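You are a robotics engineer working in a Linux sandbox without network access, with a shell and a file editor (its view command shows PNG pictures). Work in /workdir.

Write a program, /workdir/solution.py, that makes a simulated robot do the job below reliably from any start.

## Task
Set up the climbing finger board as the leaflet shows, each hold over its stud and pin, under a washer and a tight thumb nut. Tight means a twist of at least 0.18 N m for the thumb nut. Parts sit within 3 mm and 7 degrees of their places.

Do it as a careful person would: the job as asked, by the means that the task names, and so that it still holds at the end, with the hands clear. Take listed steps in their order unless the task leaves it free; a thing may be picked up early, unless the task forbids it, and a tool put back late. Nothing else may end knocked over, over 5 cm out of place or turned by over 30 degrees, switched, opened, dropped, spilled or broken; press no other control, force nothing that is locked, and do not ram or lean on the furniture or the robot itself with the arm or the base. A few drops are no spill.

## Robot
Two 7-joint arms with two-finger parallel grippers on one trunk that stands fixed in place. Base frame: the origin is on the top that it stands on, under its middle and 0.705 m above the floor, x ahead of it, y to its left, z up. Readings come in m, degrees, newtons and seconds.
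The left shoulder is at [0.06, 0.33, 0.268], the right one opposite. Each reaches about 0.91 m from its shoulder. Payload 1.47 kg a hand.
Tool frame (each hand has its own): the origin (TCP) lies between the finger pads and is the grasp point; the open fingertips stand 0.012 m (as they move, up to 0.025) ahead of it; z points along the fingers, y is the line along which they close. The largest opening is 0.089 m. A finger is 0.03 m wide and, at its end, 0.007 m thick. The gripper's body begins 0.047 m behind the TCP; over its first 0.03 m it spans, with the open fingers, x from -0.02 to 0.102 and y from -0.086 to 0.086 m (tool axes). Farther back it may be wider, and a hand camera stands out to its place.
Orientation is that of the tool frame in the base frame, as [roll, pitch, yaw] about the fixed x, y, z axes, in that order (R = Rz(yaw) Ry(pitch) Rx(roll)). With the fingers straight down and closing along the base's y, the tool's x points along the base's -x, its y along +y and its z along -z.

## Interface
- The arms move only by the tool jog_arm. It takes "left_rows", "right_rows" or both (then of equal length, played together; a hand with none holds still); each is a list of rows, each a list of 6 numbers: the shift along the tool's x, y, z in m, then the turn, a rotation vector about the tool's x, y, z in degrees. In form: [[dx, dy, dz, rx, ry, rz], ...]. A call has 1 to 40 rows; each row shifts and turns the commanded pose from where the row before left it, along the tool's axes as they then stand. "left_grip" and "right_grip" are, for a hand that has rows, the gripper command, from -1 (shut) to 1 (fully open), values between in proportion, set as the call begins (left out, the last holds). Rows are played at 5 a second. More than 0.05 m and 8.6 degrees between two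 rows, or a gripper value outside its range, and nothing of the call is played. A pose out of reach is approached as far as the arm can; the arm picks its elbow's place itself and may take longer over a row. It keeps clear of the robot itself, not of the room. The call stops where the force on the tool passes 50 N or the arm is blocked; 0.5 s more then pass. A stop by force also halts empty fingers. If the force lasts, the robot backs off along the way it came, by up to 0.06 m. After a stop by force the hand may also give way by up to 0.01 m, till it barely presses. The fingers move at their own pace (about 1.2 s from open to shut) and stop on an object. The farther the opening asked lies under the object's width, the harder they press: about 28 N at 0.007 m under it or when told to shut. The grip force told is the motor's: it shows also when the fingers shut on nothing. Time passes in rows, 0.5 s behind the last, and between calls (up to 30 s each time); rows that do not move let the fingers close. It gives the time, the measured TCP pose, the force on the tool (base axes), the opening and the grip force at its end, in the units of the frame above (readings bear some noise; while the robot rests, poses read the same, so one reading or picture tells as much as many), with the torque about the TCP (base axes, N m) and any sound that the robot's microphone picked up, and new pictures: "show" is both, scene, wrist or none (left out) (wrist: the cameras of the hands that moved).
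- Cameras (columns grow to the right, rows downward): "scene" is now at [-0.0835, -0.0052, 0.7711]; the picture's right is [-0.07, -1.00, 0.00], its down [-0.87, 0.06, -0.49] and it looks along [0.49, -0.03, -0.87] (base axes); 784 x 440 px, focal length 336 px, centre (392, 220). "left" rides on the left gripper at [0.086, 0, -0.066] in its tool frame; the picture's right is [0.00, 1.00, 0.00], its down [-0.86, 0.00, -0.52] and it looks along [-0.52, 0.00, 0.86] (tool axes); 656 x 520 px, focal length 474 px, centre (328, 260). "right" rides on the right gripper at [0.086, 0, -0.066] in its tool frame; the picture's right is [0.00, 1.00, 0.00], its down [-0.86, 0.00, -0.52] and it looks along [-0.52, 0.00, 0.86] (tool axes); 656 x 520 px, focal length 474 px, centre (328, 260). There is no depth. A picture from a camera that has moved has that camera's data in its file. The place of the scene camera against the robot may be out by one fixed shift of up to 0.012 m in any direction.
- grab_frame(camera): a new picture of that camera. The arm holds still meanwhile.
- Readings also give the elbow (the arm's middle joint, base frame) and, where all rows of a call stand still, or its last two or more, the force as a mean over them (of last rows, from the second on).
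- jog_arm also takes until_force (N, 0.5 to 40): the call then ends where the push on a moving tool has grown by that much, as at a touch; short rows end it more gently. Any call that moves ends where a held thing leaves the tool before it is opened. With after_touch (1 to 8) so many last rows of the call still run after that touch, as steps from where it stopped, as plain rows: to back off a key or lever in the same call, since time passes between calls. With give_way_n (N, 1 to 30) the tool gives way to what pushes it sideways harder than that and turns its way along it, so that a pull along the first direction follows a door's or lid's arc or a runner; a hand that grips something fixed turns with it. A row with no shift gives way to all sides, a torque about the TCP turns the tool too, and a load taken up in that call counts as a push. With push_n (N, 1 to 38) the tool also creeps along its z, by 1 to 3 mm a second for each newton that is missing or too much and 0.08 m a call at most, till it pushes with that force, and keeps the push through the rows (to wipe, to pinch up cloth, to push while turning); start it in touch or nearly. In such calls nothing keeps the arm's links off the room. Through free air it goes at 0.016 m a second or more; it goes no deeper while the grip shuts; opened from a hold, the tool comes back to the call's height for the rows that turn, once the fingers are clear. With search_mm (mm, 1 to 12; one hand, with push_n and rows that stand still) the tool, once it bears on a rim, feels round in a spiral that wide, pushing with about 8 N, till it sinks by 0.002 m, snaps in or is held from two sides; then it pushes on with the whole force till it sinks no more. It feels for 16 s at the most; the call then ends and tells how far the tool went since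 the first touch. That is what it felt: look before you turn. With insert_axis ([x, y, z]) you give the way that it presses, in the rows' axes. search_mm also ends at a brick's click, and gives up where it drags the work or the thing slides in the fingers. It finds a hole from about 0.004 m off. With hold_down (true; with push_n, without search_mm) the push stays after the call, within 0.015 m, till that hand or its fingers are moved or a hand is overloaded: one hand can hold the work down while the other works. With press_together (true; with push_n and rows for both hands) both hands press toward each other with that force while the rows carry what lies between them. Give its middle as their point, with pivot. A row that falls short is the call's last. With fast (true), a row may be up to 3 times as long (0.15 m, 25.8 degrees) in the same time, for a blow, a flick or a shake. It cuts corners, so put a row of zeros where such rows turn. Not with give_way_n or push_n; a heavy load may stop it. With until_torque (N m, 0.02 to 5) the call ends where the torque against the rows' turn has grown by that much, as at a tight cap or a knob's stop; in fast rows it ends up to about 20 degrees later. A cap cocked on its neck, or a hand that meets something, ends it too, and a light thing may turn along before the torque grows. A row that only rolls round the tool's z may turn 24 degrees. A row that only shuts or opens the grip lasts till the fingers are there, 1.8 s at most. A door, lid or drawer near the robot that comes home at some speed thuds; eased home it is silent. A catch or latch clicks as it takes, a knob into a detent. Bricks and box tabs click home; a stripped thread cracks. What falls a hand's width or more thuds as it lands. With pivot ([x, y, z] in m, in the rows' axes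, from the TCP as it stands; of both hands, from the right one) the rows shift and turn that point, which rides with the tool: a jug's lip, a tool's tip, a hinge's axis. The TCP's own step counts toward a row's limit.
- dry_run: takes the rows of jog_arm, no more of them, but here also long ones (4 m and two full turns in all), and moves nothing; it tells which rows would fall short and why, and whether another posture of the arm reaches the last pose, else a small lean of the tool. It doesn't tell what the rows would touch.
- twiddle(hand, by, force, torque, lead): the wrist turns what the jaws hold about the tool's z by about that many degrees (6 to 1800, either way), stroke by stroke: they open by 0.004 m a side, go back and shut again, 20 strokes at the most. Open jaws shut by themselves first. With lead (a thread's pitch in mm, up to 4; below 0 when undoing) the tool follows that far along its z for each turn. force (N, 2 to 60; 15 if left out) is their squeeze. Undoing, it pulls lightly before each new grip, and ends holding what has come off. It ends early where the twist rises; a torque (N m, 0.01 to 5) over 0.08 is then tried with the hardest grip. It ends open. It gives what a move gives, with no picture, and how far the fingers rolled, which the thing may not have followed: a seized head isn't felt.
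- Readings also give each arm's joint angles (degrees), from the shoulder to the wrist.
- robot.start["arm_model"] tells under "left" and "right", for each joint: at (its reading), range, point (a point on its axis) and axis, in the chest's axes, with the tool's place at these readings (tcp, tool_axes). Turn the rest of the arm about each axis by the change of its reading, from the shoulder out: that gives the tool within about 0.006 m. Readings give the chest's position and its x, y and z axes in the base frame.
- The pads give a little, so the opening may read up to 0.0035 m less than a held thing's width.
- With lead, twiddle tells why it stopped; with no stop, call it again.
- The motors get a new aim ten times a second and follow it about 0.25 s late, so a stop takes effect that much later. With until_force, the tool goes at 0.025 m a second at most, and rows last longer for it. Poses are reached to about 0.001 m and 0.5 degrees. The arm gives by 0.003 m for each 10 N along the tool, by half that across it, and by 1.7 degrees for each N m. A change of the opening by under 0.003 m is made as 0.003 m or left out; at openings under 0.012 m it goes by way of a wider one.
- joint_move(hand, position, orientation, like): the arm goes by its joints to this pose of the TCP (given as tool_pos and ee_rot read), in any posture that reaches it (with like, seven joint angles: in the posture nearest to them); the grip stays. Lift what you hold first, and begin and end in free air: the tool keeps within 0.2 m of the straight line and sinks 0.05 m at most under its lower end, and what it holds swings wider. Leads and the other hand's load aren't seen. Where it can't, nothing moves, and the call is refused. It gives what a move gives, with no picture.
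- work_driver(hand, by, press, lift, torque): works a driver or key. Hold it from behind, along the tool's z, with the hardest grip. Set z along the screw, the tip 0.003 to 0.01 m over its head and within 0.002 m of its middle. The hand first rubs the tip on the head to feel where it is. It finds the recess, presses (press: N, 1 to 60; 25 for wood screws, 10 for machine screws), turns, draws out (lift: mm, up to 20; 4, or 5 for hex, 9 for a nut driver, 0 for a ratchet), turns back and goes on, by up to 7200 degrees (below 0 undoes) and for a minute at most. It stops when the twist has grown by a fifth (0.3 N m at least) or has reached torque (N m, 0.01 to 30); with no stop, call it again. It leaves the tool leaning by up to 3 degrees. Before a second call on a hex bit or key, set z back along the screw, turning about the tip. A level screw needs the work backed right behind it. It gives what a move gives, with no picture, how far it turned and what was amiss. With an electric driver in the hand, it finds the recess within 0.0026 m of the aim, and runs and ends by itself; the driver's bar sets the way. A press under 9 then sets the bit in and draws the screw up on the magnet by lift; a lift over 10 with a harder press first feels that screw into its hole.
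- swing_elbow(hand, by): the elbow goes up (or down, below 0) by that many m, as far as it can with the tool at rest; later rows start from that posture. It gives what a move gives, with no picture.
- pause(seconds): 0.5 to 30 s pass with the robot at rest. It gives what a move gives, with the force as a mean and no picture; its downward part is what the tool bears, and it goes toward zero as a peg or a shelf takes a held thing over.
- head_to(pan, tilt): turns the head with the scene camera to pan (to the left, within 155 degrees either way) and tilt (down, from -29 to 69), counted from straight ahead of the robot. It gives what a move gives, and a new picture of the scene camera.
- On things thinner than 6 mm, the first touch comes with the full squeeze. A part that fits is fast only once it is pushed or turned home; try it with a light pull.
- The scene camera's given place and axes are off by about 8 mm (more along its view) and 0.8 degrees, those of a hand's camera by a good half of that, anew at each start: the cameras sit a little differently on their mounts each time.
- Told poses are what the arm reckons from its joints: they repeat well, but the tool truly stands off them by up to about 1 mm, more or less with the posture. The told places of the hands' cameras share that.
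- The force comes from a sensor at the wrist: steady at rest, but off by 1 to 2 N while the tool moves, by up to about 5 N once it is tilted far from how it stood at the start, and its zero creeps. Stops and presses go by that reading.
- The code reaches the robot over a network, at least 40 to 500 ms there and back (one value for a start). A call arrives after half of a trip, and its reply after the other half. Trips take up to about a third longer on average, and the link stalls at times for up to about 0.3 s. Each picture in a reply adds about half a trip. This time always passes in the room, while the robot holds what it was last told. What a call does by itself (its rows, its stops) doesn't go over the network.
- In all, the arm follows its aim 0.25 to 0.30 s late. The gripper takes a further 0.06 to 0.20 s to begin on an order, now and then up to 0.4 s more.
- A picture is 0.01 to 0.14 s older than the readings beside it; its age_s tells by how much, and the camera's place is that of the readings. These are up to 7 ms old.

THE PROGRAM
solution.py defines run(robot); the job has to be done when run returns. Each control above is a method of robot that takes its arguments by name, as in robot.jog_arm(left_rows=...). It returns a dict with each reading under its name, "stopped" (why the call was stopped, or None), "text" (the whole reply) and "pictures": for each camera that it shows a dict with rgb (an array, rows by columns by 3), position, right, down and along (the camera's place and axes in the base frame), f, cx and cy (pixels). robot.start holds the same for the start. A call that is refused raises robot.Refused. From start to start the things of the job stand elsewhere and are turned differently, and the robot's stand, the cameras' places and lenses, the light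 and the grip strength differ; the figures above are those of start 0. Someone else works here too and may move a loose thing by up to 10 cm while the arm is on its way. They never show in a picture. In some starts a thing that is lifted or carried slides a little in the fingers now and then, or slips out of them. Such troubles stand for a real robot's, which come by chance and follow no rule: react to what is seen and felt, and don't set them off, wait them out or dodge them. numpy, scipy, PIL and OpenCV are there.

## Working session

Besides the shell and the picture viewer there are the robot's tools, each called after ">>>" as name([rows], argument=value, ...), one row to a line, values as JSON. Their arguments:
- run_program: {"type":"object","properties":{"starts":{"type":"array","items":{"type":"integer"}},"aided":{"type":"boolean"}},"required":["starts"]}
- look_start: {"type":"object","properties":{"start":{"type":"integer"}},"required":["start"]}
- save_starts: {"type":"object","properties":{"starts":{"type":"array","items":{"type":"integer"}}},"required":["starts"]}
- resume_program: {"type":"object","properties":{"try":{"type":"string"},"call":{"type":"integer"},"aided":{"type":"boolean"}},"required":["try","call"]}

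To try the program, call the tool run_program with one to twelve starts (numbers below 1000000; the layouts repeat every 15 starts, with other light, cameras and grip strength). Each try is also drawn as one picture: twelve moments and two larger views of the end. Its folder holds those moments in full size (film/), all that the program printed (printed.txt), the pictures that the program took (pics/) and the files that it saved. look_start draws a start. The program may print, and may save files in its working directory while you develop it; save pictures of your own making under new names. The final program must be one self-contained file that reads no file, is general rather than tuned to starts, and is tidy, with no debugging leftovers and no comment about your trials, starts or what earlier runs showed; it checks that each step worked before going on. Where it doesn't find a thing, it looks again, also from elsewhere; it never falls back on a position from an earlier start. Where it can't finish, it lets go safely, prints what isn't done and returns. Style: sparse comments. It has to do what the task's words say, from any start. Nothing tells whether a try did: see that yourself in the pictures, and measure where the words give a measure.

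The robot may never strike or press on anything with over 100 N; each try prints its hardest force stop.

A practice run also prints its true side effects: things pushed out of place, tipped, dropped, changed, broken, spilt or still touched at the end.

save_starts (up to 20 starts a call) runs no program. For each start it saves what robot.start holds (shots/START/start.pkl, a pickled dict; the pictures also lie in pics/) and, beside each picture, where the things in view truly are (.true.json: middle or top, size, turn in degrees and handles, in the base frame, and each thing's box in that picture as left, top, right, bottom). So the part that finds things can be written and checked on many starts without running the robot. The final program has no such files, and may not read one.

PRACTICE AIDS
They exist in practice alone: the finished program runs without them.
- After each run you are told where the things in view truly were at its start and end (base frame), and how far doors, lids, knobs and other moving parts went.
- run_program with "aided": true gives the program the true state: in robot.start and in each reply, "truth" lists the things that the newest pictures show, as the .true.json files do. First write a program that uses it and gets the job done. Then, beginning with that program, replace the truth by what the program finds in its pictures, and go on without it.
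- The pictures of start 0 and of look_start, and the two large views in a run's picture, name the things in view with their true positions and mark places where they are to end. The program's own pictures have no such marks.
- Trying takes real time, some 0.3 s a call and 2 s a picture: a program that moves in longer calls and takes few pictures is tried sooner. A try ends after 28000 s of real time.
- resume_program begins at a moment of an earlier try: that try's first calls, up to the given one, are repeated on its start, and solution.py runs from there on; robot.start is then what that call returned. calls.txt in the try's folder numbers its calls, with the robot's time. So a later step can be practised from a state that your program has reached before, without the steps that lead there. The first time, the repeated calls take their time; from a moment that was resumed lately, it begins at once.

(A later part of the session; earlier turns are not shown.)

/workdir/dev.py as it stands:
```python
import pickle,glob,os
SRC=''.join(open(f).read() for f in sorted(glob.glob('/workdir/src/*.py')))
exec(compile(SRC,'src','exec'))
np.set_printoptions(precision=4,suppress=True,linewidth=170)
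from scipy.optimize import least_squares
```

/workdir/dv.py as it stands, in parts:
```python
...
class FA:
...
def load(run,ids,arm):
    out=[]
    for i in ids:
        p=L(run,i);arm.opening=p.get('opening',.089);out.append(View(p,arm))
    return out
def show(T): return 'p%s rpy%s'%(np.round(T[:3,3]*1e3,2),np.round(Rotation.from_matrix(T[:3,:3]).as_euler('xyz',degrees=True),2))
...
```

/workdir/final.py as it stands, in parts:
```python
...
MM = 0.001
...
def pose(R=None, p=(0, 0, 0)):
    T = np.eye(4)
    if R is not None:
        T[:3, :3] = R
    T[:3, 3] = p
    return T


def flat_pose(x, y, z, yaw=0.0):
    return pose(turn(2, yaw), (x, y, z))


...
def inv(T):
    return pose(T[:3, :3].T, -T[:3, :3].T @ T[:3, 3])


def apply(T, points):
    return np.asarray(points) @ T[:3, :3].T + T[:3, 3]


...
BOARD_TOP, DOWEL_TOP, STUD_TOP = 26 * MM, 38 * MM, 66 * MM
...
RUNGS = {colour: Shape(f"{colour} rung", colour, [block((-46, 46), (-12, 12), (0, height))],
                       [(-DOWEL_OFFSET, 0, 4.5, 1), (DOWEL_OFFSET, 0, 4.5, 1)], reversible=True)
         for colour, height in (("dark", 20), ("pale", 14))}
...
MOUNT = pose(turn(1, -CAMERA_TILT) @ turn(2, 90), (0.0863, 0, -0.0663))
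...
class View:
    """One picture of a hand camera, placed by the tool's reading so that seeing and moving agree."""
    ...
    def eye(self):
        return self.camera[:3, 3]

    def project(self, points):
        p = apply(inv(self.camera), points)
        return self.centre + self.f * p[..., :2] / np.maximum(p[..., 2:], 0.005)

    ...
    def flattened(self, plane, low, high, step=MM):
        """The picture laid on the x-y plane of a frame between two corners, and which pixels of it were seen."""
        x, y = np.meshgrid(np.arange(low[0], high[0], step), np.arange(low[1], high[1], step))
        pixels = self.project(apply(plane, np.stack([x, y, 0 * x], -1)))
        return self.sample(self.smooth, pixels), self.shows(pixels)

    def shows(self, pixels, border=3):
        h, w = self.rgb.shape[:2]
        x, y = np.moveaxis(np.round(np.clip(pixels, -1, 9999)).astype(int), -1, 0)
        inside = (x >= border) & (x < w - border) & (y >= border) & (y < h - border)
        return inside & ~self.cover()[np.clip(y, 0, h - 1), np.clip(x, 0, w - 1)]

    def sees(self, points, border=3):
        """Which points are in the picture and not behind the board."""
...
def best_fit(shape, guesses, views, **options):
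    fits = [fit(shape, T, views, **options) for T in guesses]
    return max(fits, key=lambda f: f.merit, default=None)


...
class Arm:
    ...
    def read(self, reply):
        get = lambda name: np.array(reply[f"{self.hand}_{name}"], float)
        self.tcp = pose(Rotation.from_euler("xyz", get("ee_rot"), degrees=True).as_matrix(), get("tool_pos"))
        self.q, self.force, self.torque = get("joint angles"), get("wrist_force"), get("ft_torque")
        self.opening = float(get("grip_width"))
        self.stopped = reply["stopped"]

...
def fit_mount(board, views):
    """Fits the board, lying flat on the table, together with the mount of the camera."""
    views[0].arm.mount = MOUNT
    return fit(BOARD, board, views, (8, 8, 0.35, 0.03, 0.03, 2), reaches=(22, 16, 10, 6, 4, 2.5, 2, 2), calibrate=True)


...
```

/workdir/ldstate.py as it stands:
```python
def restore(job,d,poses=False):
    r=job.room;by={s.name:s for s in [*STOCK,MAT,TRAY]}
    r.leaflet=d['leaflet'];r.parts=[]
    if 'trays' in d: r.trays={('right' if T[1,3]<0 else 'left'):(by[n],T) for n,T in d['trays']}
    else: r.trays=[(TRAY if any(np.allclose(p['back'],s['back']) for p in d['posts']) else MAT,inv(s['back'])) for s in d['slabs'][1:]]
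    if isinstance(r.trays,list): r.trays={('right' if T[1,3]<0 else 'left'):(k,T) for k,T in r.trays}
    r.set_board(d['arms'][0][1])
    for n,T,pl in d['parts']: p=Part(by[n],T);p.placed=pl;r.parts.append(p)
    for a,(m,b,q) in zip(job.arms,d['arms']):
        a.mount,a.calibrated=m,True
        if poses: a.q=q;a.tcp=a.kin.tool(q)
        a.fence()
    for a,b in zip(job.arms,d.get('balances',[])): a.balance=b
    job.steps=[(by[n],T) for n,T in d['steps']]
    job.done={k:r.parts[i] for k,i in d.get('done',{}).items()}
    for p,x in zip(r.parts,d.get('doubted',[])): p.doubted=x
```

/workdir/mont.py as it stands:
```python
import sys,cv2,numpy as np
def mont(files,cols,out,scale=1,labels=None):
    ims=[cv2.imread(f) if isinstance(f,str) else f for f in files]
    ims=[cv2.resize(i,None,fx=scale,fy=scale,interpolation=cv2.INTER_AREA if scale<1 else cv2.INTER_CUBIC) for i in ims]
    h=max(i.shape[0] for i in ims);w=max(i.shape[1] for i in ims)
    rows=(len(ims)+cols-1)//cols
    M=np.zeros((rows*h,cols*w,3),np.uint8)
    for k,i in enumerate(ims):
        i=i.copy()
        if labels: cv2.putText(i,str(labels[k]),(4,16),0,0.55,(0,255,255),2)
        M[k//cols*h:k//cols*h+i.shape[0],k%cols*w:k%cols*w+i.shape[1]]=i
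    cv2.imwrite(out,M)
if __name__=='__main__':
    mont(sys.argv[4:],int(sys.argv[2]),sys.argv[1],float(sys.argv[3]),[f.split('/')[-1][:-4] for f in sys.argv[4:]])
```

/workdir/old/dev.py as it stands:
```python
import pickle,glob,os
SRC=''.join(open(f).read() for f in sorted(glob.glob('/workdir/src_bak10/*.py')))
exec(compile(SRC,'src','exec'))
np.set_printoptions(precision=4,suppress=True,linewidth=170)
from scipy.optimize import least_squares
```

```bash
cd /workdir; cat src/c_shapes.py; cat src/d_view.py
```

```text
# ---------------------------------------------------------------- shapes (given in mm)

def lathe(profile, outline=circle(1, 36), at=(0, 0, 0)):
    """Vertices of an outline stacked at each (scale, height) of the profile."""
    return (np.vstack([outline * scale + UP * z for scale, z in profile]) + at) * MM


def block(x, y, z):
    return np.array([(a, b, c) for a in x for b in y for c in z]) * MM


def pebble(top, terms):
    """A hold's body from the scale of its flat top and the cosine terms of its outline's radius."""
    ring = circle(1, 48)
    radius = np.cos(np.outer(np.arctan2(ring[:, 1], ring[:, 0]), range(len(terms)))) @ terms
    taper = [(1 - (1 - top) * share, z) for share, z in ((0, 3), (0, 8), (0.085, 12), (0.46, 18), (1, 22))]
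    return lathe([(0.977, 0)] + taper, ring * radius[:, None])


@dataclass(eq=False)
class Shape:
    """Convex bodies with chamfered holes (x, y, radius, chamfer) through them, and smaller shapes fixed on them."""
    name: str
    colour: str
    bodies: list
    holes: list = field(default_factory=list)
    posts: list = field(default_factory=list)
    round: bool = False
    reversible: bool = False
    shiny: bool = False

    def __post_init__(self):
        self.points = np.vstack(self.bodies)
        self.height = self.points[:, 2].max()
        self.middle = (self.points.min(0) + self.points.max(0)) / 2
        self.size = np.linalg.norm(self.points - self.middle, axis=1).max()

    def half_turn(self, axis):
        return pose(turn(axis, 180), self.middle) @ pose(p=-self.middle)

    def outline(self, eye, spacing):
        """Points of the silhouette seen from the eye, with the normals of their tangent planes."""
        axes = swing(UP, self.middle - eye)

        def flat(points):
            seen = (points - eye) @ axes
            return (seen[:, :2] / seen[:, 2:] * 1000).astype(np.float32)

        hulls = [body[cv2.convexHull(flat(body), returnPoints=False)[:, 0]] for body in self.bodies]
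        found = []
        for hull in hulls:
            sides = np.roll(hull, -1, 0) - hull
            ends = np.cumsum(np.linalg.norm(sides, axis=1))
            along = np.arange(spacing / 2, ends[-1], spacing)
            k = np.searchsorted(ends, along)
            P = hull[k] + sides[k] - unit(sides[k]) * (ends[k] - along)[:, None]
            N = unit(np.cross(sides[k], P - eye))
            shown = np.ones(len(P), bool)
            for other in hulls:
                if other is not hull:
                    walls = np.cross(np.roll(other, -1, 0) - other, other - eye)
                    shown &= ((P - eye) @ walls.T).max(1) > 0
            found.append((P[shown], N[shown]))
        return found

    def rims(self, eye, spacing):
        """Like outline, for the visible rims of the holes."""
        face, inward = (self.height, -1) if eye[2] > self.height else (0.0, 1)
        found = []
        for x, y, radius, chamfer in np.array(self.holes) * MM:
            centre = np.array([x, y, face])
            if (eye[2] - face) * -inward < 0.3 * np.linalg.norm(eye - centre):
                continue
            out = circle(1, int(max(2 * np.pi * radius / spacing, 16)))
            P = centre + out * radius + UP * inward * chamfer
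            through = P + (eye - P) * (chamfer / np.abs(eye[2] - P[:, 2:]))
            behind = np.linalg.norm(through - centre, axis=1) > radius + chamfer
            P[behind] = centre + out[behind] * (radius + chamfer)
            N = unit(np.cross(np.cross(UP, out), P - eye))
            found.append((P, N * np.sign((N * out).sum(1))[:, None]))
        return found

    def brim(self, eye, spacing):
        """Like outline, for the near edge of a shiny disc's face, which shows better than its silhouette."""
        radius, face = self.points[:, 0].max() - 0.25 * MM, self.height * (eye[2] > self.height)
        out = circle(1, int(2 * np.pi * radius / spacing) + 8)
        P = out * radius + UP * face
        near = (out * unit(eye - P)).sum(1) > 0.3
        N = unit(np.cross(np.cross(UP, out), P - eye))
        return P[near], (N * np.sign((N * out).sum(1))[:, None])[near]

    def edges(self, eye, spacing):
        """Groups of edge points with their normals and what lies inside them."""
        found = [(*edge, self.colour) for edge in self.outline(eye, spacing)] if self.colour else []
        found += [(*edge, "bore" if self.shiny else "hole") for edge in self.rims(eye, spacing / 2)]
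        found += [(*self.brim(eye, spacing), "any")] if self.shiny else []
        return found + [edge for post in self.posts for edge in post.edges(eye, spacing)]


def post(profile, x, y, colour="post", holes=()):
    return Shape("post", colour, [lathe(profile, circle(1, 20), (x, y, 0))], list(holes))


BOARD_TOP, DOWEL_TOP, STUD_TOP = 26 * MM, 38 * MM, 66 * MM
PEG_HOLES = [(x, y) for y in (-34, -80) for x in (-40, 0, 40)]
STUDS = [(-112, 50, 90), (112, 55, 180), (-112, -58, 0), (112, -50, -90)]    # with the heading of the pin
DOWEL_ROWS = (78, 26)
PIN_OFFSET, DOWEL_OFFSET = 21, 28
BOARD = Shape("board", None, [block((-160, 160), (-110, 110), (0, 26))], [(x, y, 13, 1.5) for x, y in PEG_HOLES],
              [post([(4, 26), (4, 65), (3, 66)], x, y) for x, y, _ in STUDS]
              + [post([(2.5, 26), (2.5, 33.7), (1, 35.3)], *(x, y) + PIN_OFFSET * turn(2, a)[:2, 0])
                 for x, y, a in STUDS]
              + [post([(4, 26), (4, 37), (3, 38)], x, y) for y in DOWEL_ROWS for x in (-DOWEL_OFFSET, DOWEL_OFFSET)])

PEDESTALS = [(x, -123, 16) for x in (-87.5, -29.2, 29.2, 87.5)]
MAT = Shape("mat", "any", [block((-121, 121), (-168.5, 168.5), (0, 8.5))])
TRAY = Shape("tray", "any", MAT.bodies, posts=(
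    [post([(18, 9), (18, 17)], x, 82, None, [(x, 82, 13, 0)]) for x in (-75, 0, 75)]
    + [post([(radius, 9), (radius, top)], x, y, None)
       for x, y, z in PEDESTALS for radius, top in ((7.5, z), (3.5, z + 8))]))
LEAFLET = Shape("leaflet", "white",
                [np.array([(x, y, z) for x in (-210, 210) for y, z in ((0, 5.5), (151, 265))]) * MM])

HOLD_FORMS = {
    "red": (0.72, (30.68, 4.9, 2.93, 3.4, 0.91, 0.42, 0.51)),
    "blue": (0.7, (30.02, 4.3, 7.19, 1.92, 1.5, 0.57, 0.38)),
    "yellow": (0.78, (29.15, 7.66, 2.65, 0.44, 0.3, -0.16, -0.12)),
    "green": (0.71, (29.19, 1.77, 8.95, 1.88, 2.21, 1.2, 0.76)),
}
HOLDS = {colour: Shape(f"{colour} hold", colour, [pebble(*form)], [(0, 0, 4.5, 1), (PIN_OFFSET, 0, 3, 1)])
         for colour, form in HOLD_FORMS.items()}
RUNGS = {colour: Shape(f"{colour} rung", colour, [block((-46, 46), (-12, 12), (0, height))],
                       [(-DOWEL_OFFSET, 0, 4.5, 1), (DOWEL_OFFSET, 0, 4.5, 1)], reversible=True)
         for colour, height in (("dark", 20), ("pale", 14))}
WASHER = Shape("washer", "any", [lathe([(10.45, 0), (10.87, 0.4), (10.87, 3.6), (10.45, 4)])], [(0, 0, 5.15, 0)],
               round=True, reversible=True, shiny=True)
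NUT = Shape("thumb nut", "black",
            [lathe([(14.2, 4.5), (14.7, 5), (14.7, 15.5), (14.4, 16)], circle(1, 6) @ turn(2, a)) for a in (0, 30)]
            + [lathe([(8, 0), (8.5, 0.5), (8.5, 5)])], [(0, 0, 4.5, 0)], round=True)
PEG = Shape("peg", "purple", [lathe([(10.9, 0), (12.4, 1.5), (12.4, 68.5), (10.9, 70)])], round=True, reversible=True)


# ---------------------------------------------------------------- pictures

CAMERA_TILT = 31.14
MOUNT = pose(turn(1, -CAMERA_TILT) @ turn(2, 90), (0.0863, 0, -0.0663))

# Middle and half width of the hue in degrees, then the range of the saturation.
COLOURS = {"red": (1, 11, 0.38, 1.2), "yellow": (49, 11, 0.45, 1.2), "green": (130, 32, 0.3, 1.2),
           "blue": (216, 18, 0.4, 1.2), "purple": (283, 38, 0.25, 1.2), "dark": (17, 14, 0.22, 0.55)}
VIVID = set(COLOURS) - {"dark"}


def ramp(x, low, high):
    return np.clip((x - low) / (high - low), 0, 1)


def finger_bodies(opening):
    """The two fingers as convex pieces in the tool's frame."""
    tip, pad = tip_reach(opening) / MM, opening / 2 / MM
    pieces = [block((-16, 16), (pad, pad + 6), (tip - 38, tip)),
              block((-8, 8), (pad, pad + 12), (tip - 38, tip - 10)),
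              np.vstack([block((-16, 16), (pad + 4, pad + 18), (tip - 38,)), block((-16, 16), (12, 28), (-75,))]),
              np.vstack([block((-9, 9), (pad + 4, pad + 18), (tip - 38,)),
                         block((-9, 9), (pad + 20, pad + 34), (tip - 61,))])]
    return pieces + [piece * [1, -1, 1] for piece in pieces]


class View:
    """One picture of a hand camera, placed by the tool's reading so that seeing and moving agree."""

    def __init__(self, picture, arm):
        self.rgb = np.ascontiguousarray(picture["rgb"][:, :, :3])
        self.f, self.centre = picture["f"], np.array([picture["cx"], picture["cy"]]) - 0.5
        self.arm, self.tool, self.opening = arm, arm.tcp, arm.opening
        self.smooth = cv2.GaussianBlur(self.rgb.astype(np.float32), (0, 0), 0.7)
        self.maps = {}
        self.covered = None

    @property
    def camera(self):
        return self.tool @ self.arm.mount

    @property
    def eye(self):
        return self.camera[:3, 3]

    def project(self, points):
        p = apply(inv(self.camera), points)
        return self.centre + self.f * p[..., :2] / np.maximum(p[..., 2:], 0.005)

    def rays(self, pixels):
        flat = (np.asarray(pixels, float) - self.centre) / self.f
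        return unit(np.concatenate([flat, np.ones_like(flat[..., :1])], -1) @ self.camera[:3, :3].T)

    def drop(self, pixels, z):
        """Where the pixels' rays meet the level z."""
        rays = self.rays(pixels)
        return self.eye + rays * (z - self.eye[2]) / np.minimum(rays[..., 2:], -0.05)

    def scale(self, point):
        """Pixels to the metre at a point."""
        return self.f / max(apply(inv(self.camera), point)[2], 0.03)

    def paint(self, bodies, T, grow=0):
        mask = np.zeros(self.rgb.shape[:2], np.uint8)
        for body in bodies:
            pixels = np.clip(self.project(apply(T, body)), -3000, 3000)
            cv2.fillConvexPoly(mask, cv2.convexHull(np.round(pixels * 8).astype(np.int32)), 1, shift=3)
        return cv2.dilate(mask, np.ones((2 * grow + 1,) * 2, np.uint8)) > 0

    def cover(self, bodies=(), T=np.eye(4), grow=3):
        """Leaves out what the fingers and the given bodies hide."""
        if self.covered is None:
            self.covered = self.paint(finger_bodies(self.opening), self.tool, 6 if self.arm.calibrated else 45)
        if len(bodies):
            self.covered = self.covered | self.paint(bodies, T, grow)
        return self.covered

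    def sample(self, image, pixels):
        grid = np.asarray(pixels, np.float32).reshape(len(pixels), -1, 2)
        values = cv2.remap(image, grid[..., 0], grid[..., 1], cv2.INTER_LINEAR, borderMode=cv2.BORDER_REPLICATE)
        return values.reshape(np.shape(pixels)[:-1] + image.shape[2:])

    def flattened(self, plane, low, high, step=MM):
        """The picture laid on the x-y plane of a frame between two corners, and which pixels of it were seen."""
        x, y = np.meshgrid(np.arange(low[0], high[0], step), np.arange(low[1], high[1], step))
        pixels = self.project(apply(plane, np.stack([x, y, 0 * x], -1)))
        return self.sample(self.smooth, pixels), self.shows(pixels)

    def shows(self, pixels, border=3):
        h, w = self.rgb.shape[:2]
        x, y = np.moveaxis(np.round(np.clip(pixels, -1, 9999)).astype(int), -1, 0)
        inside = (x >= border) & (x < w - border) & (y >= border) & (y < h - border)
        return inside & ~self.cover()[np.clip(y, 0, h - 1), np.clip(x, 0, w - 1)]

    def sees(self, points, border=3):
        """Which points are in the picture and not behind the board."""
        seen = self.shows(self.project(points), border)
        if self.arm.calibrated:
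            p, eye = (apply(inv(self.arm.room.board), each) for each in (points, self.eye))
            crossing = p + (eye - p) * (BOARD_TOP - p[..., 2:]) / (eye[2] - p[..., 2:])
            over = (np.abs(crossing[..., :2]) < BOARD.points[:, :2].max(0) + MM).all(-1)
            seen = seen & ~(over & (p[..., 2] < BOARD_TOP - 3 * MM))
        return seen

    def likeness(self, colour):
        """From 0 to 1, how much each pixel has that colour."""
        if colour not in self.maps:
            hue, saturation, _ = cv2.split(cv2.cvtColor(self.smooth / 255 * self.arm.balance, cv2.COLOR_RGB2HSV))
            value = self.smooth.max(2) / 255
            bright = np.percentile(value[::4, ::4], 70)
            if colour in COLOURS:
                middle, half, low, high = COLOURS[colour]
                if colour == "yellow":    # it pales toward lemon in glare and deepens toward orange in shade
                    burnt = ramp(value, 0.95, 0.99)
                    middle, half, low = middle + 7 * burnt, half + 7 * ramp(saturation, 0.6, 0.72), low - 0.15 * burnt
                like = (ramp(np.abs(wrapped(hue - middle)), half + 3, half - 3) * ramp(value, 0.04, 0.08)
                        * ramp(saturation, low - 0.06, low + 0.06) * ramp(saturation, high + 0.06, high - 0.06))
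            elif colour == "black":
                like = ramp(value / bright, 0.58, 0.4) * ramp((saturation - 0.25) * value, 0.05, 0.02)
            else:
                dim, full = (0.5, 0.85) if colour == "white" else (0.6, 1.0)
                like = ramp(value / bright, dim, full) * ramp(saturation, 0.3, 0.15)
            self.maps[colour] = like.astype(np.float32)
        return self.maps[colour]

    def find_edges(self, pixels, normals, reach, inside):
        """Offset along each normal to the likeliest edge, and how distinct that edge is."""
        steps = np.arange(-reach - 2, reach + 2.1, 0.5)
        lines = pixels[:, None] + normals[:, None] * steps[:, None]
        colours = self.sample(self.smooth, lines)
        slope = colours[:, 2:] - colours[:, :-2]
        light = ndimage.maximum_filter1d(colours.mean(2), 9, axis=1)[:, 1:-1] + 25
        rise = np.maximum(slope.mean(2), 0) if inside in ("hole", "post") else np.sqrt((slope ** 2).mean(2))
        peak = (rise[:, 1:-1] >= rise[:, :-2]) & (rise[:, 1:-1] > rise[:, 2:])
        distinct = (rise / light)[:, 2:-2] * peak[:, 1:-1]
        if inside not in ("hole", "bore", "post", "any"):
            like = self.sample(self.likeness(inside), lines)
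            floor = 0.05 if inside in VIVID else 0.25
            distinct = distinct * (floor + (1 - floor) * like[:, :-6] * (1 - 0.85 * like[:, 6:]))
        offsets = steps[3:-3]
        k = (np.sqrt(np.minimum(distinct, 0.3)) / (1 + (offsets / reach) ** 2)).argmax(1)
        i = np.arange(len(k))
        a, b, c = rise[i, k + 1], rise[i, k + 2], rise[i, k + 3]
        return offsets[k] + 0.25 * (a - c) / np.minimum(a - 2 * b + c, -1e-6), ramp(distinct[i, k], 0.012, 0.04)
```

```bash
cd /workdir; cat > m115.py <<'E'
exec(open('dv.py').read())
import json
run=sys.argv[1]
files=sorted(glob.glob(f'runs/{run}/pics/*.png'))
def view(f):
    j=json.load(open(f[:-4]+'.json'));j['rgb']=cv2.imread(f)[:,:,::-1].copy()
    C=np.eye(4);C[:3,:3]=np.c_[j['right'],j['down'],j['along']];C[:3,3]=j['position']
    a=FA();a.tcp=C@inv(MOUNT);a.opening=.089;return View(j,a)
B=flat_pose(.4155,.0925,0,45)
ims=[];lab=[]
for k,f in enumerate(files):
    if k<int(sys.argv[2]): continue
    v=view(f)
    if not any(v.shows(v.project(apply(B,(x,0.078,0.046)))) for x in(-.045,0,.045)): continue
    im,ok=v.flattened(B@pose(p=(0,0,0.043)),np.array([-0.08,0.0]),np.array([0.08,0.11]),0.0007)
    im=np.ascontiguousarray(np.nan_to_num(im)[::-1,:,::-1].astype(np.uint8));im[~ok[::-1]]//=2
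    for x in (-0.046,0.046): cv2.line(im,(int((x+0.08)/0.0007),0),(int((x+0.08)/0.0007),300),(0,255,0))
    ims.append(im);lab.append('%d %s'%(k,os.path.basename(f)[:5]))
mont(ims,8,'v/a.png',1,lab)
E
python m115.py 040_start115 30; grep grab_frame runs/040_start115/calls.txt | awk '{printf "%d=%s ", NR-1,$1}'
```

```text
0=5 1=7 2=9 3=11 4=13 5=15 6=17 7=19 8=21 9=23 10=25 11=27 12=29 13=31 14=33 15=35 16=38 17=40 18=42 19=44 20=47 21=50 22=75 23=77 24=79 25=81 26=83 27=86 28=90 29=92 30=103 31=110 32=112 33=115 34=117 35=128 36=140 37=142 38=145 39=147 40=154 41=161 42=163 43=169 44=171 45=182 46=189 47=191 48=195 49=197 50=205 51=212 52=214 53=217 54=219 55=228 56=235 57=237 58=241 59=249 60=266 61=271 62=274 63=276 64=280 65=288 66=299 67=310 68=313 69=315 70=319 71=326 72=343 73=348 74=351 75=353 76=357 77=366 78=383 79=393 80=396 81=398 82=401 83=403 84=410 85=417 86=418 87=422 88=430 89=432 90=436 91=438 92=447 93=454 94=455 95=459 96=467 97=469 98=473 99=475 100=486 101=493 102=494 103=499 104=507 105=509 106=513 107=520 108=538 109=544 110=545 111=551 112=559 113=561 114=565 115=567 116=575 117=582 118=584 119=588 120=590 121=599 122=605 123=607 124=611 125=613 126=634 127=639 128=641 129=644 130=646 131=648 
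```

View /workdir/v/a.png

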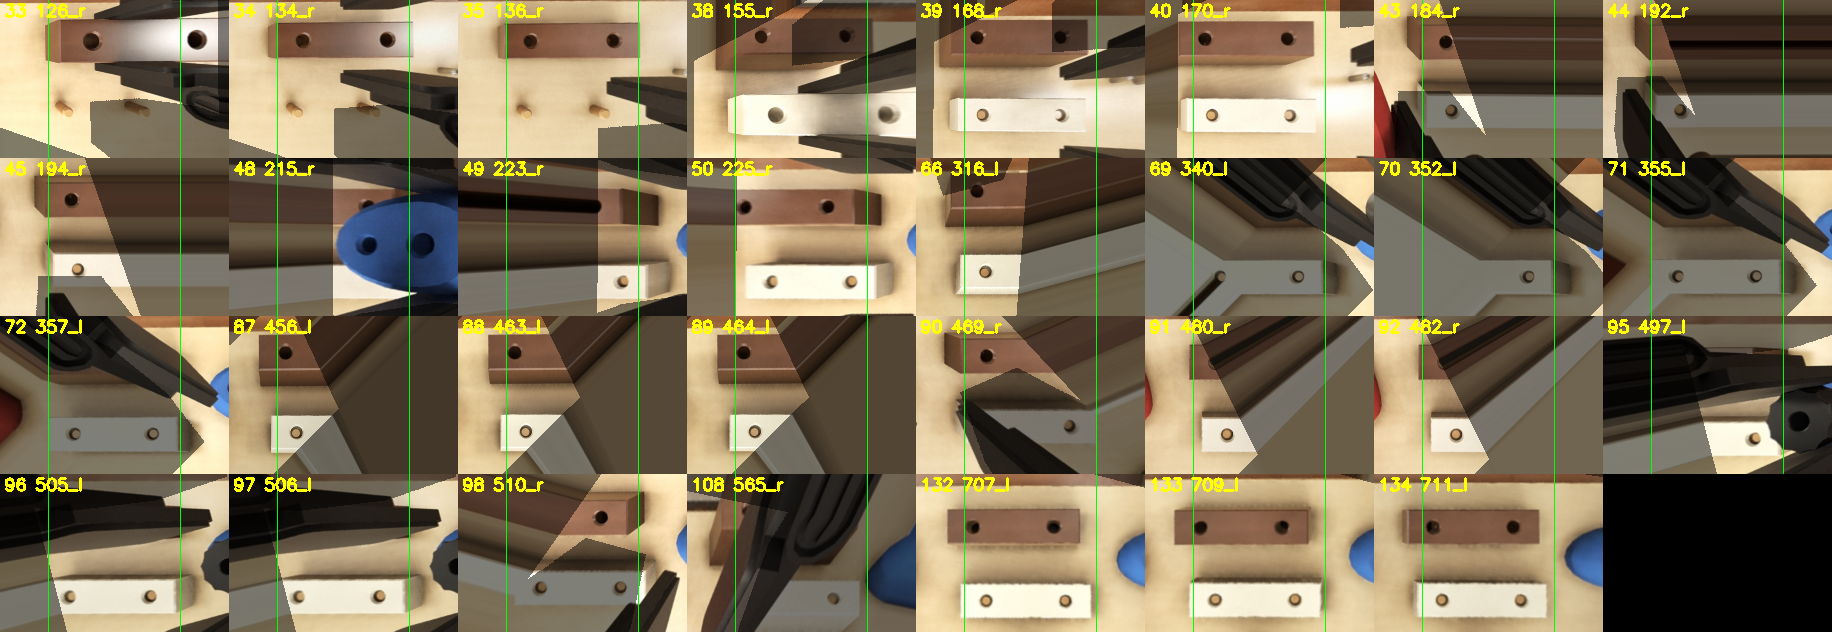

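```bash
cd /workdir; cat > m115b.py <<'E'
exec(open('dv.py').read())
import json
run=sys.argv[1]
files=sorted(glob.glob(f'runs/{run}/pics/*.png'))[3:]
arms={'left':FA(),'right':FA()}
def view(k):
    f=files[k];j=json.load(open(f[:-4]+'.json'));j['rgb']=cv2.imread(f)[:,:,::-1].copy()
    C=np.eye(4);C[:3,:3]=np.c_[j['right'],j['down'],j['along']];C[:3,3]=j['position']
    a=arms['left' if 'left' in f else 'right'];a.tcp=C@inv(MOUNT);a.opening=.089;return View(j,a)
calls=[l.split()[0] for l in open(f'runs/{run}/calls.txt') if 'grab_frame' in l]
print(len(files),len(calls),[os.path.basename(f)[4] for f in files[:30]])
B=flat_pose(.4155,.0925,0,45)
for ids in (range(3,9),range(16,22)):
    V=[view(k) for k in ids];f=fit_mount(B,V);print(show(f.pose),f.score,f.holes,show(inv(MOUNT)@V[0].arm.mount))
    V[0].arm.room.board=f.pose;V[0].arm.calibrated=True
B=f.pose
if __name__=='__main__':
  for k in range(28,len(files)):
    v=view(k);v.opening=.04;out=[]
    for name,y in(('dark',.078),('pale',.026)):
        T=B@flat_pose(0,y,BOARD_TOP);sh=RUNGS[name]
        if not any(v.sees(apply(T,(x,0,sh.height))) for x in(-.035,.035)): out.append('-');continue
        f=best_fit(sh,[T@flat_pose(dx*MM,0,0) for dx in(-8,-4,0,4,8)],[v],doubts=(4,3,.1,.02,.02,1),reaches=(8,5,3,2))
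        out.append('%s %s sc %.2f h %.2f seen %.2f'%(name,np.round((inv(T)@f.pose)[:2,3]*1e3,1),f.score,f.holes,f.seen))
    if out!=['-','-']: print(k,'call',calls[k],os.path.basename(files[k]),*out,sep=' | ')
E
python m115b.py 040_start115
```

```text
132 132 ['r', 'r', 'r', 'r', 'r', 'r', 'r', 'r', 'r', 'r', 'r', 'r', 'r', 'r', 'r', 'r', 'l', 'l', 'l', 'l', 'l', 'l', 'l', 'l', 'l', 'l', 'l', 'l', 'r', 'r']
p[415.51  93.35   0.03] rpy[-0.06  0.02 45.06] 0.9214632196001363 0.9925918376784746 p[-3.25  1.56  3.88] rpy[-0.1   0.14  0.25]
p[414.89  92.39   0.12] rpy[-0.07  0.02 45.08] 0.9333641414290129 0.9949267212870947 p[-2.25 -3.98 -0.94] rpy[0.35 0.39 0.54]
30 | call | 103 | 126_right.png | dark [-3.4 -1.6] sc 0.21 h 0.07 seen 1.00 | pale [-1.   2.1] sc 0.10 h 0.31 seen 0.73
31 | call | 110 | 134_right.png | dark [1.1 0.6] sc 0.86 h 0.78 seen 1.00 | pale [-0.5  2.1] sc 0.10 h 0.30 seen 0.78
32 | call | 112 | 136_right.png | dark [0.9 0.3] sc 0.88 h 0.89 seen 1.00 | pale [-1.4  1. ] sc 0.11 h 0.33 seen 0.90
35 | call | 128 | 155_right.png | dark [0.9 0.4] sc 0.63 h 0.88 seen 0.73 | pale [11.5 -1.9] sc 0.25 h 0.04 seen 1.00
36 | call | 140 | 168_right.png | dark [-7.   0.3] sc 0.89 h 0.92 seen 0.83 | pale [1.2 0.3] sc 0.71 h 0.68 seen 1.00
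37 | call | 142 | 170_right.png | dark [-7.2  0.1] sc 0.94 h 0.92 seen 0.87 | pale [1.  0.2] sc 0.80 h 0.98 seen 1.00
40 | call | 154 | 184_right.png | dark [-7.1  0.7] sc 0.83 h 0.98 seen 0.41 | pale [0.9 0.9] sc 0.67 h 0.98 seen 0.47
41 | call | 161 | 192_right.png | - | pale [1. 1.] sc 0.59 h 0.97 seen 0.42
42 | call | 163 | 194_right.png | dark [-7.   0.7] sc 0.93 h 0.98 seen 0.48 | pale [1.1 0.6] sc 0.57 h 0.97 seen 0.54
45 | call | 182 | 215_right.png | dark [-7.   0.8] sc 0.28 h 0.54 seen 0.38 | pale [-1.5 -2.7] sc 0.17 h 0.29 seen 0.33
46 | call | 189 | 223_right.png | dark [-7.7  1.7] sc 0.89 h 0.76 seen 0.21 | pale [1.4 0.1] sc 0.49 h 0.95 seen 0.30
47 | call | 191 | 225_right.png | dark [-7.  0.] sc 0.82 h 0.99 seen 0.68 | pale [ 1.5 -0.1] sc 0.59 h 0.92 seen 0.73
60 | call | 266 | 305_left.png | dark [-8.3  0.4] sc 0.88 h 0.99 seen 0.49 | pale [-0.1  0.2] sc 0.84 h 0.99 seen 0.43
61 | call | 271 | 311_left.png | dark [-8.3  0.4] sc 0.76 h 0.85 seen 0.43 | pale [-0.1  0.1] sc 0.72 h 0.96 seen 0.32
62 | call | 274 | 314_left.png | dark [-8.1  0.5] sc 0.88 h 0.96 seen 0.52 | pale [0.1 0.4] sc 0.86 h 0.99 seen 0.46
63 | call | 276 | 316_left.png | dark [-8.5 -0. ] sc 0.93 h 0.99 seen 0.55 | pale [-0.3  0. ] sc 0.84 h 0.99 seen 0.50
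66 | call | 299 | 340_left.png | - | pale [ 0.  -0.6] sc 0.84 h 0.92 seen 0.72
67 | call | 310 | 352_left.png | - | pale [ 0.6 -0.4] sc 0.77 h 0.94 seen 0.52
68 | call | 313 | 355_left.png | - | pale [ 0.3 -0.4] sc 0.88 h 0.96 seen 0.95
69 | call | 315 | 357_left.png | - | pale [ 0.5 -0.4] sc 0.88 h 0.98 seen 0.99
74 | call | 351 | 395_left.png | - | pale [-0.1 -0.2] sc 0.90 h 0.98 seen 0.30
75 | call | 353 | 397_left.png | - | pale [-0.  -0.1] sc 0.93 h 0.99 seen 0.42
82 | call | 401 | 447_left.png | dark [ 9.3 -0.5] sc 0.21 h 0.30 seen 0.57 | -
84 | call | 410 | 456_left.png | dark [-8.5  0.1] sc 0.91 h 0.75 seen 0.48 | pale [-0.3  0. ] sc 0.74 h 0.83 seen 0.42
85 | call | 417 | 463_left.png | dark [-8.3  0.4] sc 0.95 h 0.86 seen 0.54 | pale [-0.2  0.2] sc 0.85 h 0.65 seen 0.42
86 | call | 418 | 464_left.png | dark [-8.3  0.4] sc 0.94 h 0.83 seen 0.54 | pale [-0.1  0.3] sc 0.83 h 0.96 seen 0.42
87 | call | 422 | 469_right.png | dark [-6.7  0.9] sc 0.94 h 0.95 seen 0.57 | pale [1.2 0.8] sc 0.54 h 0.61 seen 0.75
88 | call | 430 | 480_right.png | - | pale [1.3 1. ] sc 0.89 h 0.99 seen 0.43
89 | call | 432 | 482_right.png | - | pale [1.4 0.9] sc 0.90 h 0.99 seen 0.43
92 | call | 447 | 497_left.png | - | pale [0.3 0.5] sc 0.71 h 0.97 seen 0.58
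93 | call | 454 | 505_left.png | - | pale [-0.2  0.5] sc 0.88 h 0.99 seen 0.88
94 | call | 455 | 506_left.png | - | pale [-0.3  0.5] sc 0.88 h 0.99 seen 0.88
95 | call | 459 | 510_right.png | dark [-7.   1.1] sc 0.93 h 0.99 seen 0.49 | pale [1.3 1. ] sc 0.74 h 0.99 seen 0.83
96 | call | 467 | 520_right.png | dark [-6.9  0.4] sc 0.91 h 0.99 seen 0.58 | pale [1.3 0.4] sc 0.78 h 0.98 seen 0.45
97 | call | 469 | 522_right.png | dark [-6.7  0.3] sc 0.94 h 0.98 seen 0.60 | pale [1.5 0.4] sc 0.80 h 0.99 seen 0.48
104 | call | 507 | 563_right.png | - | pale [-0.3  1.2] sc 0.90 h 0.97 seen 0.51
105 | call | 509 | 565_right.png | - | pale [-0.3  1.1] sc 0.92 h 0.99 seen 0.51
109 | call | 544 | 602_left.png | - | pale [-8.8  0.9] sc 0.79 h 0.79 seen 0.17
110 | call | 545 | 603_left.png | - | pale [-8.8  0.9] sc 0.79 h 0.79 seen 0.17
111 | call | 551 | 609_right.png | - | pale [0.1 1.3] sc 0.73 h 0.98 seen 0.45
112 | call | 559 | 619_right.png | - | pale [0.3 0.7] sc 0.81 h 0.99 seen 0.48
113 | call | 561 | 621_right.png | dark [-7.2  0.6] sc 0.98 h 0.97 seen 0.42 | pale [0.5 0.5] sc 0.82 h 0.99 seen 0.50
116 | call | 575 | 636_left.png | - | pale [-1.  1.] sc 0.85 h 1.00 seen 1.00
117 | call | 582 | 643_left.png | - | pale [-1.1  0.9] sc 0.83 h 1.00 seen 1.00
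118 | call | 584 | 645_left.png | - | pale [-1.2  1. ] sc 0.84 h 0.99 seen 1.00
129 | call | 644 | 707_left.png | dark [-8.9  0.7] sc 0.90 h 0.92 seen 1.00 | pale [-1.   0.4] sc 1.00 h 1.00 seen 1.00
130 | call | 646 | 709_left.png | dark [-9.6  0.3] sc 0.65 h 0.91 seen 1.00 | pale [-1.4  0.7] sc 0.85 h 0.99 seen 1.00
131 | call | 648 | 711_left.png | dark [-9.   0.7] sc 0.93 h 0.86 seen 1.00 | pale [-1.2  0.4] sc 0.71 h 0.97 seen 1.00
```

```bash
cd /workdir; ls runs | tail -32 | tr '\n' ' '; echo; cat exp1.py; echo ------; cat exp2.py; echo -----; cat devsol.py; echo ----; cat hook.py; echo ---; cat dev.py; for d in runs/036* runs/038* runs/039*; do echo "== $d"; head -c 1500 $d/printed.txt; ls $d | head -8 | tr '\n' ' '; done; sed -n 120,146p runs/040_start115/calls.txt
```

```text
034_start97 034_start98 034_start99 035_start90 035_start96 036_start90 037_start102 037_start103 037_start104 037_start105 037_start106 037_start107 037_start108 037_start109 037_start110 037_start111 037_start112 037_start113 038_start102 039_start102 040_start114 040_start115 040_start116 040_start117 040_start118 040_start119 040_start120 040_start121 040_start122 040_start123 040_start124 040_start125 
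exec(open('/workdir/dev.py').read());exec(open('/workdir/hook.py').read())
def resume(robot,run,name):
    s=pickle.load(open('/workdir/shots/4/start.pkl','rb'));s.update(robot.pause(seconds=.5))
    class R:
        start=s;Refused=robot.Refused
        def __getattr__(self,k): return getattr(robot,k)
    job=Job(R());load_state(job,f'/workdir/runs/{run}/{name}');return job
def run(robot):
    job=resume(robot,'022_start47','state13.pkl');arm=job.arms[1]
    np.set_printoptions(precision=1,suppress=True,linewidth=200)
    def say(t): print('%-28s'%t,arm.q,'gap %.1f'%(arm.gaps(arm.q[None],True)[0]*1e3),show(arm.tcp),'t%.1f'%_NOW[0],'LEANT'*('leant' in arm.text),arm.stopped or '')
    say('start');T0=arm.tcp
    arm.play([shifted(T0,UP*.02)]);say('up 20');T1=arm.tcp
    for n in (1,3,5): arm.play([],rest=n);say(f'rest {n}')
    arm.call('swing_elbow',hand='left',by=.03);say('swing');print(arm.text[-400:])
    arm.play([],rest=1);say('rest 1')
    arm.play([],rest=5);say('rest 5')
    arm.play([],rest=1,opening=.02);say('close')
    arm.play([],rest=1,opening=.042);say('open')
    for step,uf in ((.02,None),(.003,None),(.02,6),(.003,6)):
        o={'until_force':uf} if uf else {}
        arm.call('swing_elbow',hand='left',by=.03);say('swing')
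        arm.play([shifted(T1,-UP*.012)],step=step,**o);say(f'down {step} {uf}')
        arm.play([T1],step=step,**o);say(f'up {step} {uf}')
    def jm(T,q1):
        Q=arm.kin.postures(T,np.arange(-171,172,.25));Q=Q[np.abs(Q-arm.q).max(1)<30];q=Q[np.abs(Q[:,0]-q1).argmin()]
        try: arm.call('joint_move',hand='left',position=T[:3,3].tolist(),orientation=Rotation.from_matrix(T[:3,:3]).as_euler('xyz',degrees=True).tolist(),like=q.tolist());say(f'jm {q1}');print('   want',q,show(T))
        except Refusal as e: print('refused',q1,e)
    for q1 in (174.5,173.5,172,174): jm(T1,q1)
    for dz in (.01,.02,.03,.04): jm(shifted(T1,-UP*dz),174)
    arm.play([],rest=1,opening=.035);say('close')
    arm.play([],rest=1,opening=.042);say('open')
    jm(T1,174)
------
exec(open('/workdir/exp1.py').read().split('def run(')[0])
def run(robot):
    job=resume(robot,'037_start102','state2.pkl');right,left=job.arms;B=job.room.board
    np.set_printoptions(precision=1,suppress=True,linewidth=200)
    def truth():
        t=robot.grab_frame(camera='right').get('truth')
        print('   ',[(x['name'][:4],x['centre'],x['yaw'],x['tilt']) for x in t if 'pale' in x['name'] or x['name']=='finger board'])
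    def put(arm,poses,opening):
        T=min(poses,key=lambda T:arm.best_posture(arm.raised(T),[T])[1])
        arm.go(arm.raised(T),[T]);arm.set_opening(opening);arm.must_jog(T,step=.005,until_force=6);return T
    right.park()
    put(left,[B@pose(hand_down(y)@turn(1,l),(0.1765,0.02,0.038)) for y in (90,-90) for l in (0,)],0)
    left.play([shifted(left.tcp,-B[:3,0]*.008)],step=.001,until_force=2);print('left at',apply(inv(B),left.tcp[:3,3])*1e3)
    T=put(right,[B@flat_pose(0,.026,.026)@Pinch(np.array([-.02,0,.007]),hand_down(y),.024,(4,)).tool(0,0,4) for y in (0,180)],.038)
    right.set_opening(0);truth();f0=right.force
    for k in range(34):
        right.call('jog_arm',right_rows=right.rows(right.tcp,shifted(right.tcp,B[:3,0]*.0012),.01)+[STILL]*2)
        F=(right.force-f0)@B[:3,:3]
        print(k,apply(inv(B),right.tcp[:3,3])*1e3,F,right.stopped)
        if k%4==3: truth()
        if abs(F[0])>43 or right.stopped: break
    truth()
    right.play([shifted(right.tcp,-B[:3,0]*.004)],rest=2);right.set_opening(.038);right.play([shifted(right.tcp,UP*.06)]);truth()
-----
exec(open('/workdir/dev.py').read());exec(open('/workdir/hook.py').read())
_run=run
def run(robot):
    _run(robot)
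----
# development hooks: log calls, save pictures and state
import time as _t
_LOG=open('log.txt','w',buffering=1);_N=[0];_T0=_t.process_time();_CALLS=[0];_NOW=[0]
def note(*a): print(f'[{_CALLS[0]} p{_N[0]} t{_NOW[0]:.0f} c{_t.process_time()-_T0:.0f}]',*a,file=_LOG)
def show(T): return 'p%s r%s'%(' '.join('%.1f'%x for x in T[:3,3]*1e3).join('[]'),' '.join('%.1f'%x for x in Rotation.from_matrix(T[:3,:3]).as_euler('xyz',degrees=True)).join('[]'))
np.set_printoptions(precision=2,suppress=True,linewidth=200)
def _look(self):
    r=self.robot.grab_frame(camera=self.hand);p=r['pictures'][self.hand];_CALLS[0]+=1
    d=dict(p,opening=self.opening,hand=self.hand,mount=self.mount,balance=self.balance,board=self.room.board,calibrated=self.calibrated,placed=[x.placed for x in self.room.parts],q=self.q,tcp=self.tcp,truth=r.get('truth'),load=self.load and self.load.shape.name,grip=self.grip,parts=[(x.shape.name,x.pose) for x in self.room.parts])
    d['rgb']=cv2.imencode('.png',p['rgb'])[1]
    pickle.dump(d,open(f'p{_N[0]:03d}.pkl','wb'));v=View(p,self);v.n=_N[0];_N[0]+=1
    return v
Arm.look=_look
_read=Arm.read
def read(self,reply): _read(self,reply);_NOW[0]=reply['time_s']
Arm.read=read
_call=Arm.call
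def call(self,control,**a):
    try: reply=_call(self,control,**a);_CALLS[0]+=1
    except Refusal as e: note('REFUSED',e);raise
    except Trouble as e: _CALLS[0]+=1;note('SLIP',control,self.stopped,self.opening,show(self.tcp));raise
    if control=='twiddle':
        if 'fingers rolled' not in reply:
            import re;note('KEYS',list(reply));reply['fingers rolled']=float(re.search(r'fingers rolled: (\S+)',reply['text']).group(1))
    extra=' '.join(l for l in self.text.splitlines() if not l.startswith(('left_','right_','time_s','chest','head pan')))
    if self.stopped or control not in('jog_arm','joint_move') or any(w in extra for w in('leant','heard','sound','short','touch')):
        note('  ',self.hand,control,{k:v for k,v in a.items() if 'rows' not in k and k not in('like','hand','position','orientation')},'|',str(self.stopped)[:100],'|',extra.replace(str(self.stopped),'~')[:200],'F',self.force,'z%.1f'%(self.tcp[2,3]*1e3))
    return reply
Arm.call=call
def save_state(job,name='state.pkl'):
    r=job.room
    pickle.dump(dict(leaflet=r.leaflet,board=r.board,trays=[(s.name,T) for s,T in r.trays.values()],parts=[(p.shape.name,p.pose,p.placed) for p in r.parts],
      arms=[(a.mount,r.board,a.q) for a in job.arms],balances=[a.balance for a in job.arms],steps=[(s.name,T) for s,T in job.steps or []],calls=_CALLS[0],done={k:r.parts.index(p) for k,p in getattr(job,'done',{}).items()},doubted=[p.doubted for p in r.parts]),open(name,'wb'))
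exec(open('/workdir/ldstate.py').read())
def load_state(job,name):
    d=pickle.load(open(name,'rb'));restore(job,d);_CALLS[0]=d['calls'];return d
---
import pickle,glob,os
SRC=''.join(open(f).read() for f in sorted(glob.glob('/workdir/src/*.py')))
exec(compile(SRC,'src','exec'))
np.set_printoptions(precision=4,suppress=True,linewidth=170)
from scipy.optimize import least_squares
== runs/036_start90
time_s: 817.2
left_tool_pos: [0.4193, 0.5093, 0.3732]
left_ee_rot: [179.7, -0.2, 90.2]
left_wrist_force: [-0.3, -0.6, -0.2]
left_mean force: [-0.33, -0.55, -0.18]
left_ft_torque: [0.11, -0.06, 0.0]
left_grip_width: 0.0384
left_gripper_force: 0.0
left_joint angles: [57.1, -39.3, -56.5, 106.1, -32.4, 96.6, 93.5]
left_elbow: [0.0079, 0.491, 0.5128]
right_tool_pos: [0.301, 0.0456, 0.0802]
right_ee_rot: [179.3, 0.6, -79.4]
right_wrist_force: [-0.2, 0.0, -0.2]
right_mean force: [-0.27, 0.03, -0.16]
right_ft_torque: [0.0, -0.05, 0.0]
right_grip_width: 0.0433
right_gripper_force: 0.1
right_joint angles: [92.8, 11.3, -35.8, 132.6, 12.1, 38.9, 127.4]
right_elbow: [0.0861, -0.2289, 0.5471]
chest position: [-0.0001, -0.0001, 0.268]
chest axes: [[1.0, 0.0, 0.0], [0.0, 1.0, 0.0], [0.0, 0.0, 1.0]]
head pan, tilt: [-1.9, 61.0]
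fingers rolled: 22.0
strokes: 2
stopped: the twist at the wrist rose to the torque asked for
[{'name': 'red climbing hold', 'centre': [0.294, 0.051, 0.037], 'size': [0.057, 0.07, 0.022], 'yaw': 46.0, 'tilt': 0, 'foot_top_z': [0.026, 0.048]}, {'name': 'thick washer', 'centre': [0.3, 0.046, 0.05], 'size': [0.022, 0.022, 0.004], 'yaw': 58.0, 'tilt': 0, 'foot_top_z': [0.048, 0.052]}, {'name': 'thick washer', 'centre': [0.453, 0.209, 0.05], 'size': [0.022, 0.022, 0.004], 'yaw': 56.0, 'tilt': 0, 'foot_top_z': [0.048, 0.052]}, {'name': 'yellow climbing hold', 'centre': [0.384, -0.024, 0.037], 'size': [0.055, 0.064, 0.022], 'yaw': -44.0, 'tilt': 0, 'foot_top_z': [0.026, 0.048]calls.txt film film.png pics printed.txt solution.py == runs/038_start102
Traceback (most recent call last):
  File "solution.py", line 12, in run
    put(left,[B@pose(hand_down(y)@turn(1,l),(0.1705,0.02,0.037)) for y in (90,-90) for l in (0,)],0)
    ~~~^^^^^^^^^^^^^^^^^^^^^^^^^^^^^^^^^^^^^^^^^^^^^^^^^^^^^^^^^^^^^^^^^^^^^^^^^^^^^^^^^^^^^^^^^^^^^
  File "solution.py", line 10, in put
    arm.go(arm.raised(T),[T]);arm.set_opening(opening);arm.must_jog(T,step=.005,until_force=6);return T
                                                       ~~~~~~~~~~~~^^^^^^^^^^^^^^^^^^^^^^^^^^^
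  File "src", line 1174, in must_jog
<run_path>.Trouble: the left arm fell short: stopped in row 17 (left hand): the force on the tool changed by as much as was asked; the commanded pose now lies on the row's line, as far along as the tool got
calls.txt film film.png log.txt pics printed.txt solution.py == runs/039_start102
left at [172.7  19.6  38.9]
    [('pale', [0.397, 0.112, 0.033], -135.0, 0), ('fing', [0.416, 0.093, 0.033], 45.0, 0)]
0 [-19.5  26.2  53.7] [-2.4  1.   0.7] None
1 [-19.5  26.2  53.7] [-6.8  0.4  2.5] None
2 [-19.4  26.2  53.7] [-10.2  -0.2   4. ] None
3 [-18.4  26.3  53.5] [-10.3  -0.    4.4] None
    [('pale', [0.398, 0.113, 0.033], -135.0, 0), ('fing', [0.416, 0.094, 0.033], 45.0, 0)]
4 [-18.4  26.3  53.5] [-11.7   0.1   2.5] None
5 [-17.7  26.3  53.5] [-12.4   0.6   3.6] None
6 [-17.   26.6  53.5] [-13.6  -0.3   3.9] None
7 [-16.   26.7  53.5] [-14.8   0.    5.4] None
    [('pale', [0.4, 0.115, 0.033], -135.0, 0), ('fing', [0.418, 0.096, 0.033], 45.0, 0)]
8 [-15.7  26.7  53.5] [-17.3  -0.4   6. ] None
9 [-14.4  26.8  53.6] [-15.9   0.6   5. ] None
10 [-14.3  26.9  53.6] [-19.2  -0.2   6.9] None
11 [-12.8  26.9  53.1] [-19.2  -0.4   7.1] None
    [('pale', [0.401, 0.116, 0.033], -135.0, 0), ('fing', [0.419, 0.098, 0.033], 45.0, 0)]
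12 [-12.3  26.9  52.9] [-20.9  -0.6   7.6] None
13 [-12.1  27.2  52.8] [-20.9  -0.5   7.6] None
14 [-10.4  27.2  52.6] [-20.7  -0.6   6.7] None
15 [-10.   27.3  52.5] [-20.7  -0.3   5.7] None
    [('pale', [0.402, 0.117, 0.033], -135.0, 0), ('fing', [0.42, 0.098, 0.033], 45.0, 0)]
16 [-8.7 27.3 52.2] [-21.6  -0.5   6.2] None
17 [-7.8 27.5 52.1] [-21.7   0.1   6.2] None
18 [-6.3 27.3 51.8] [-21.6  -0.8   6.1] None
19 [-5.4 27.2 51.5] [-21.1  -0.6   4.5] None
    [('pale', [0.402, 0.118, 0.033], -135.0, 0), ('fing', [0.42, 0.1, 0.033], 45.0, 0)]
calls.txt film film.png log.txt pics printed.txt solution.py 120 244.1 s jog_arm
121 245.8 s jog_arm
122 247.7 s joint_move
123 249.3 s joint_move
124 251.0 s joint_move
125 252.8 s joint_move
126 254.4 s joint_move
127 257.6 s jog_arm
128 258.0 s grab_frame
129 260.0 s jog_arm
130 261.4 s jog_arm
131 262.9 s jog_arm
132 265.1 s jog_arm
133 266.9 s jog_arm
134 268.6 s jog_arm
135 270.4 s jog_arm
136 272.1 s jog_arm
137 274.4 s jog_arm
138 276.0 s jog_arm
139 277.9 s jog_arm
140 278.3 s grab_frame
141 279.9 s jog_arm
142 280.3 s grab_frame
143 283.0 s jog_arm
144 286.6 s joint_move
145 287.1 s grab_frame
146 290.7 s jog_arm
```

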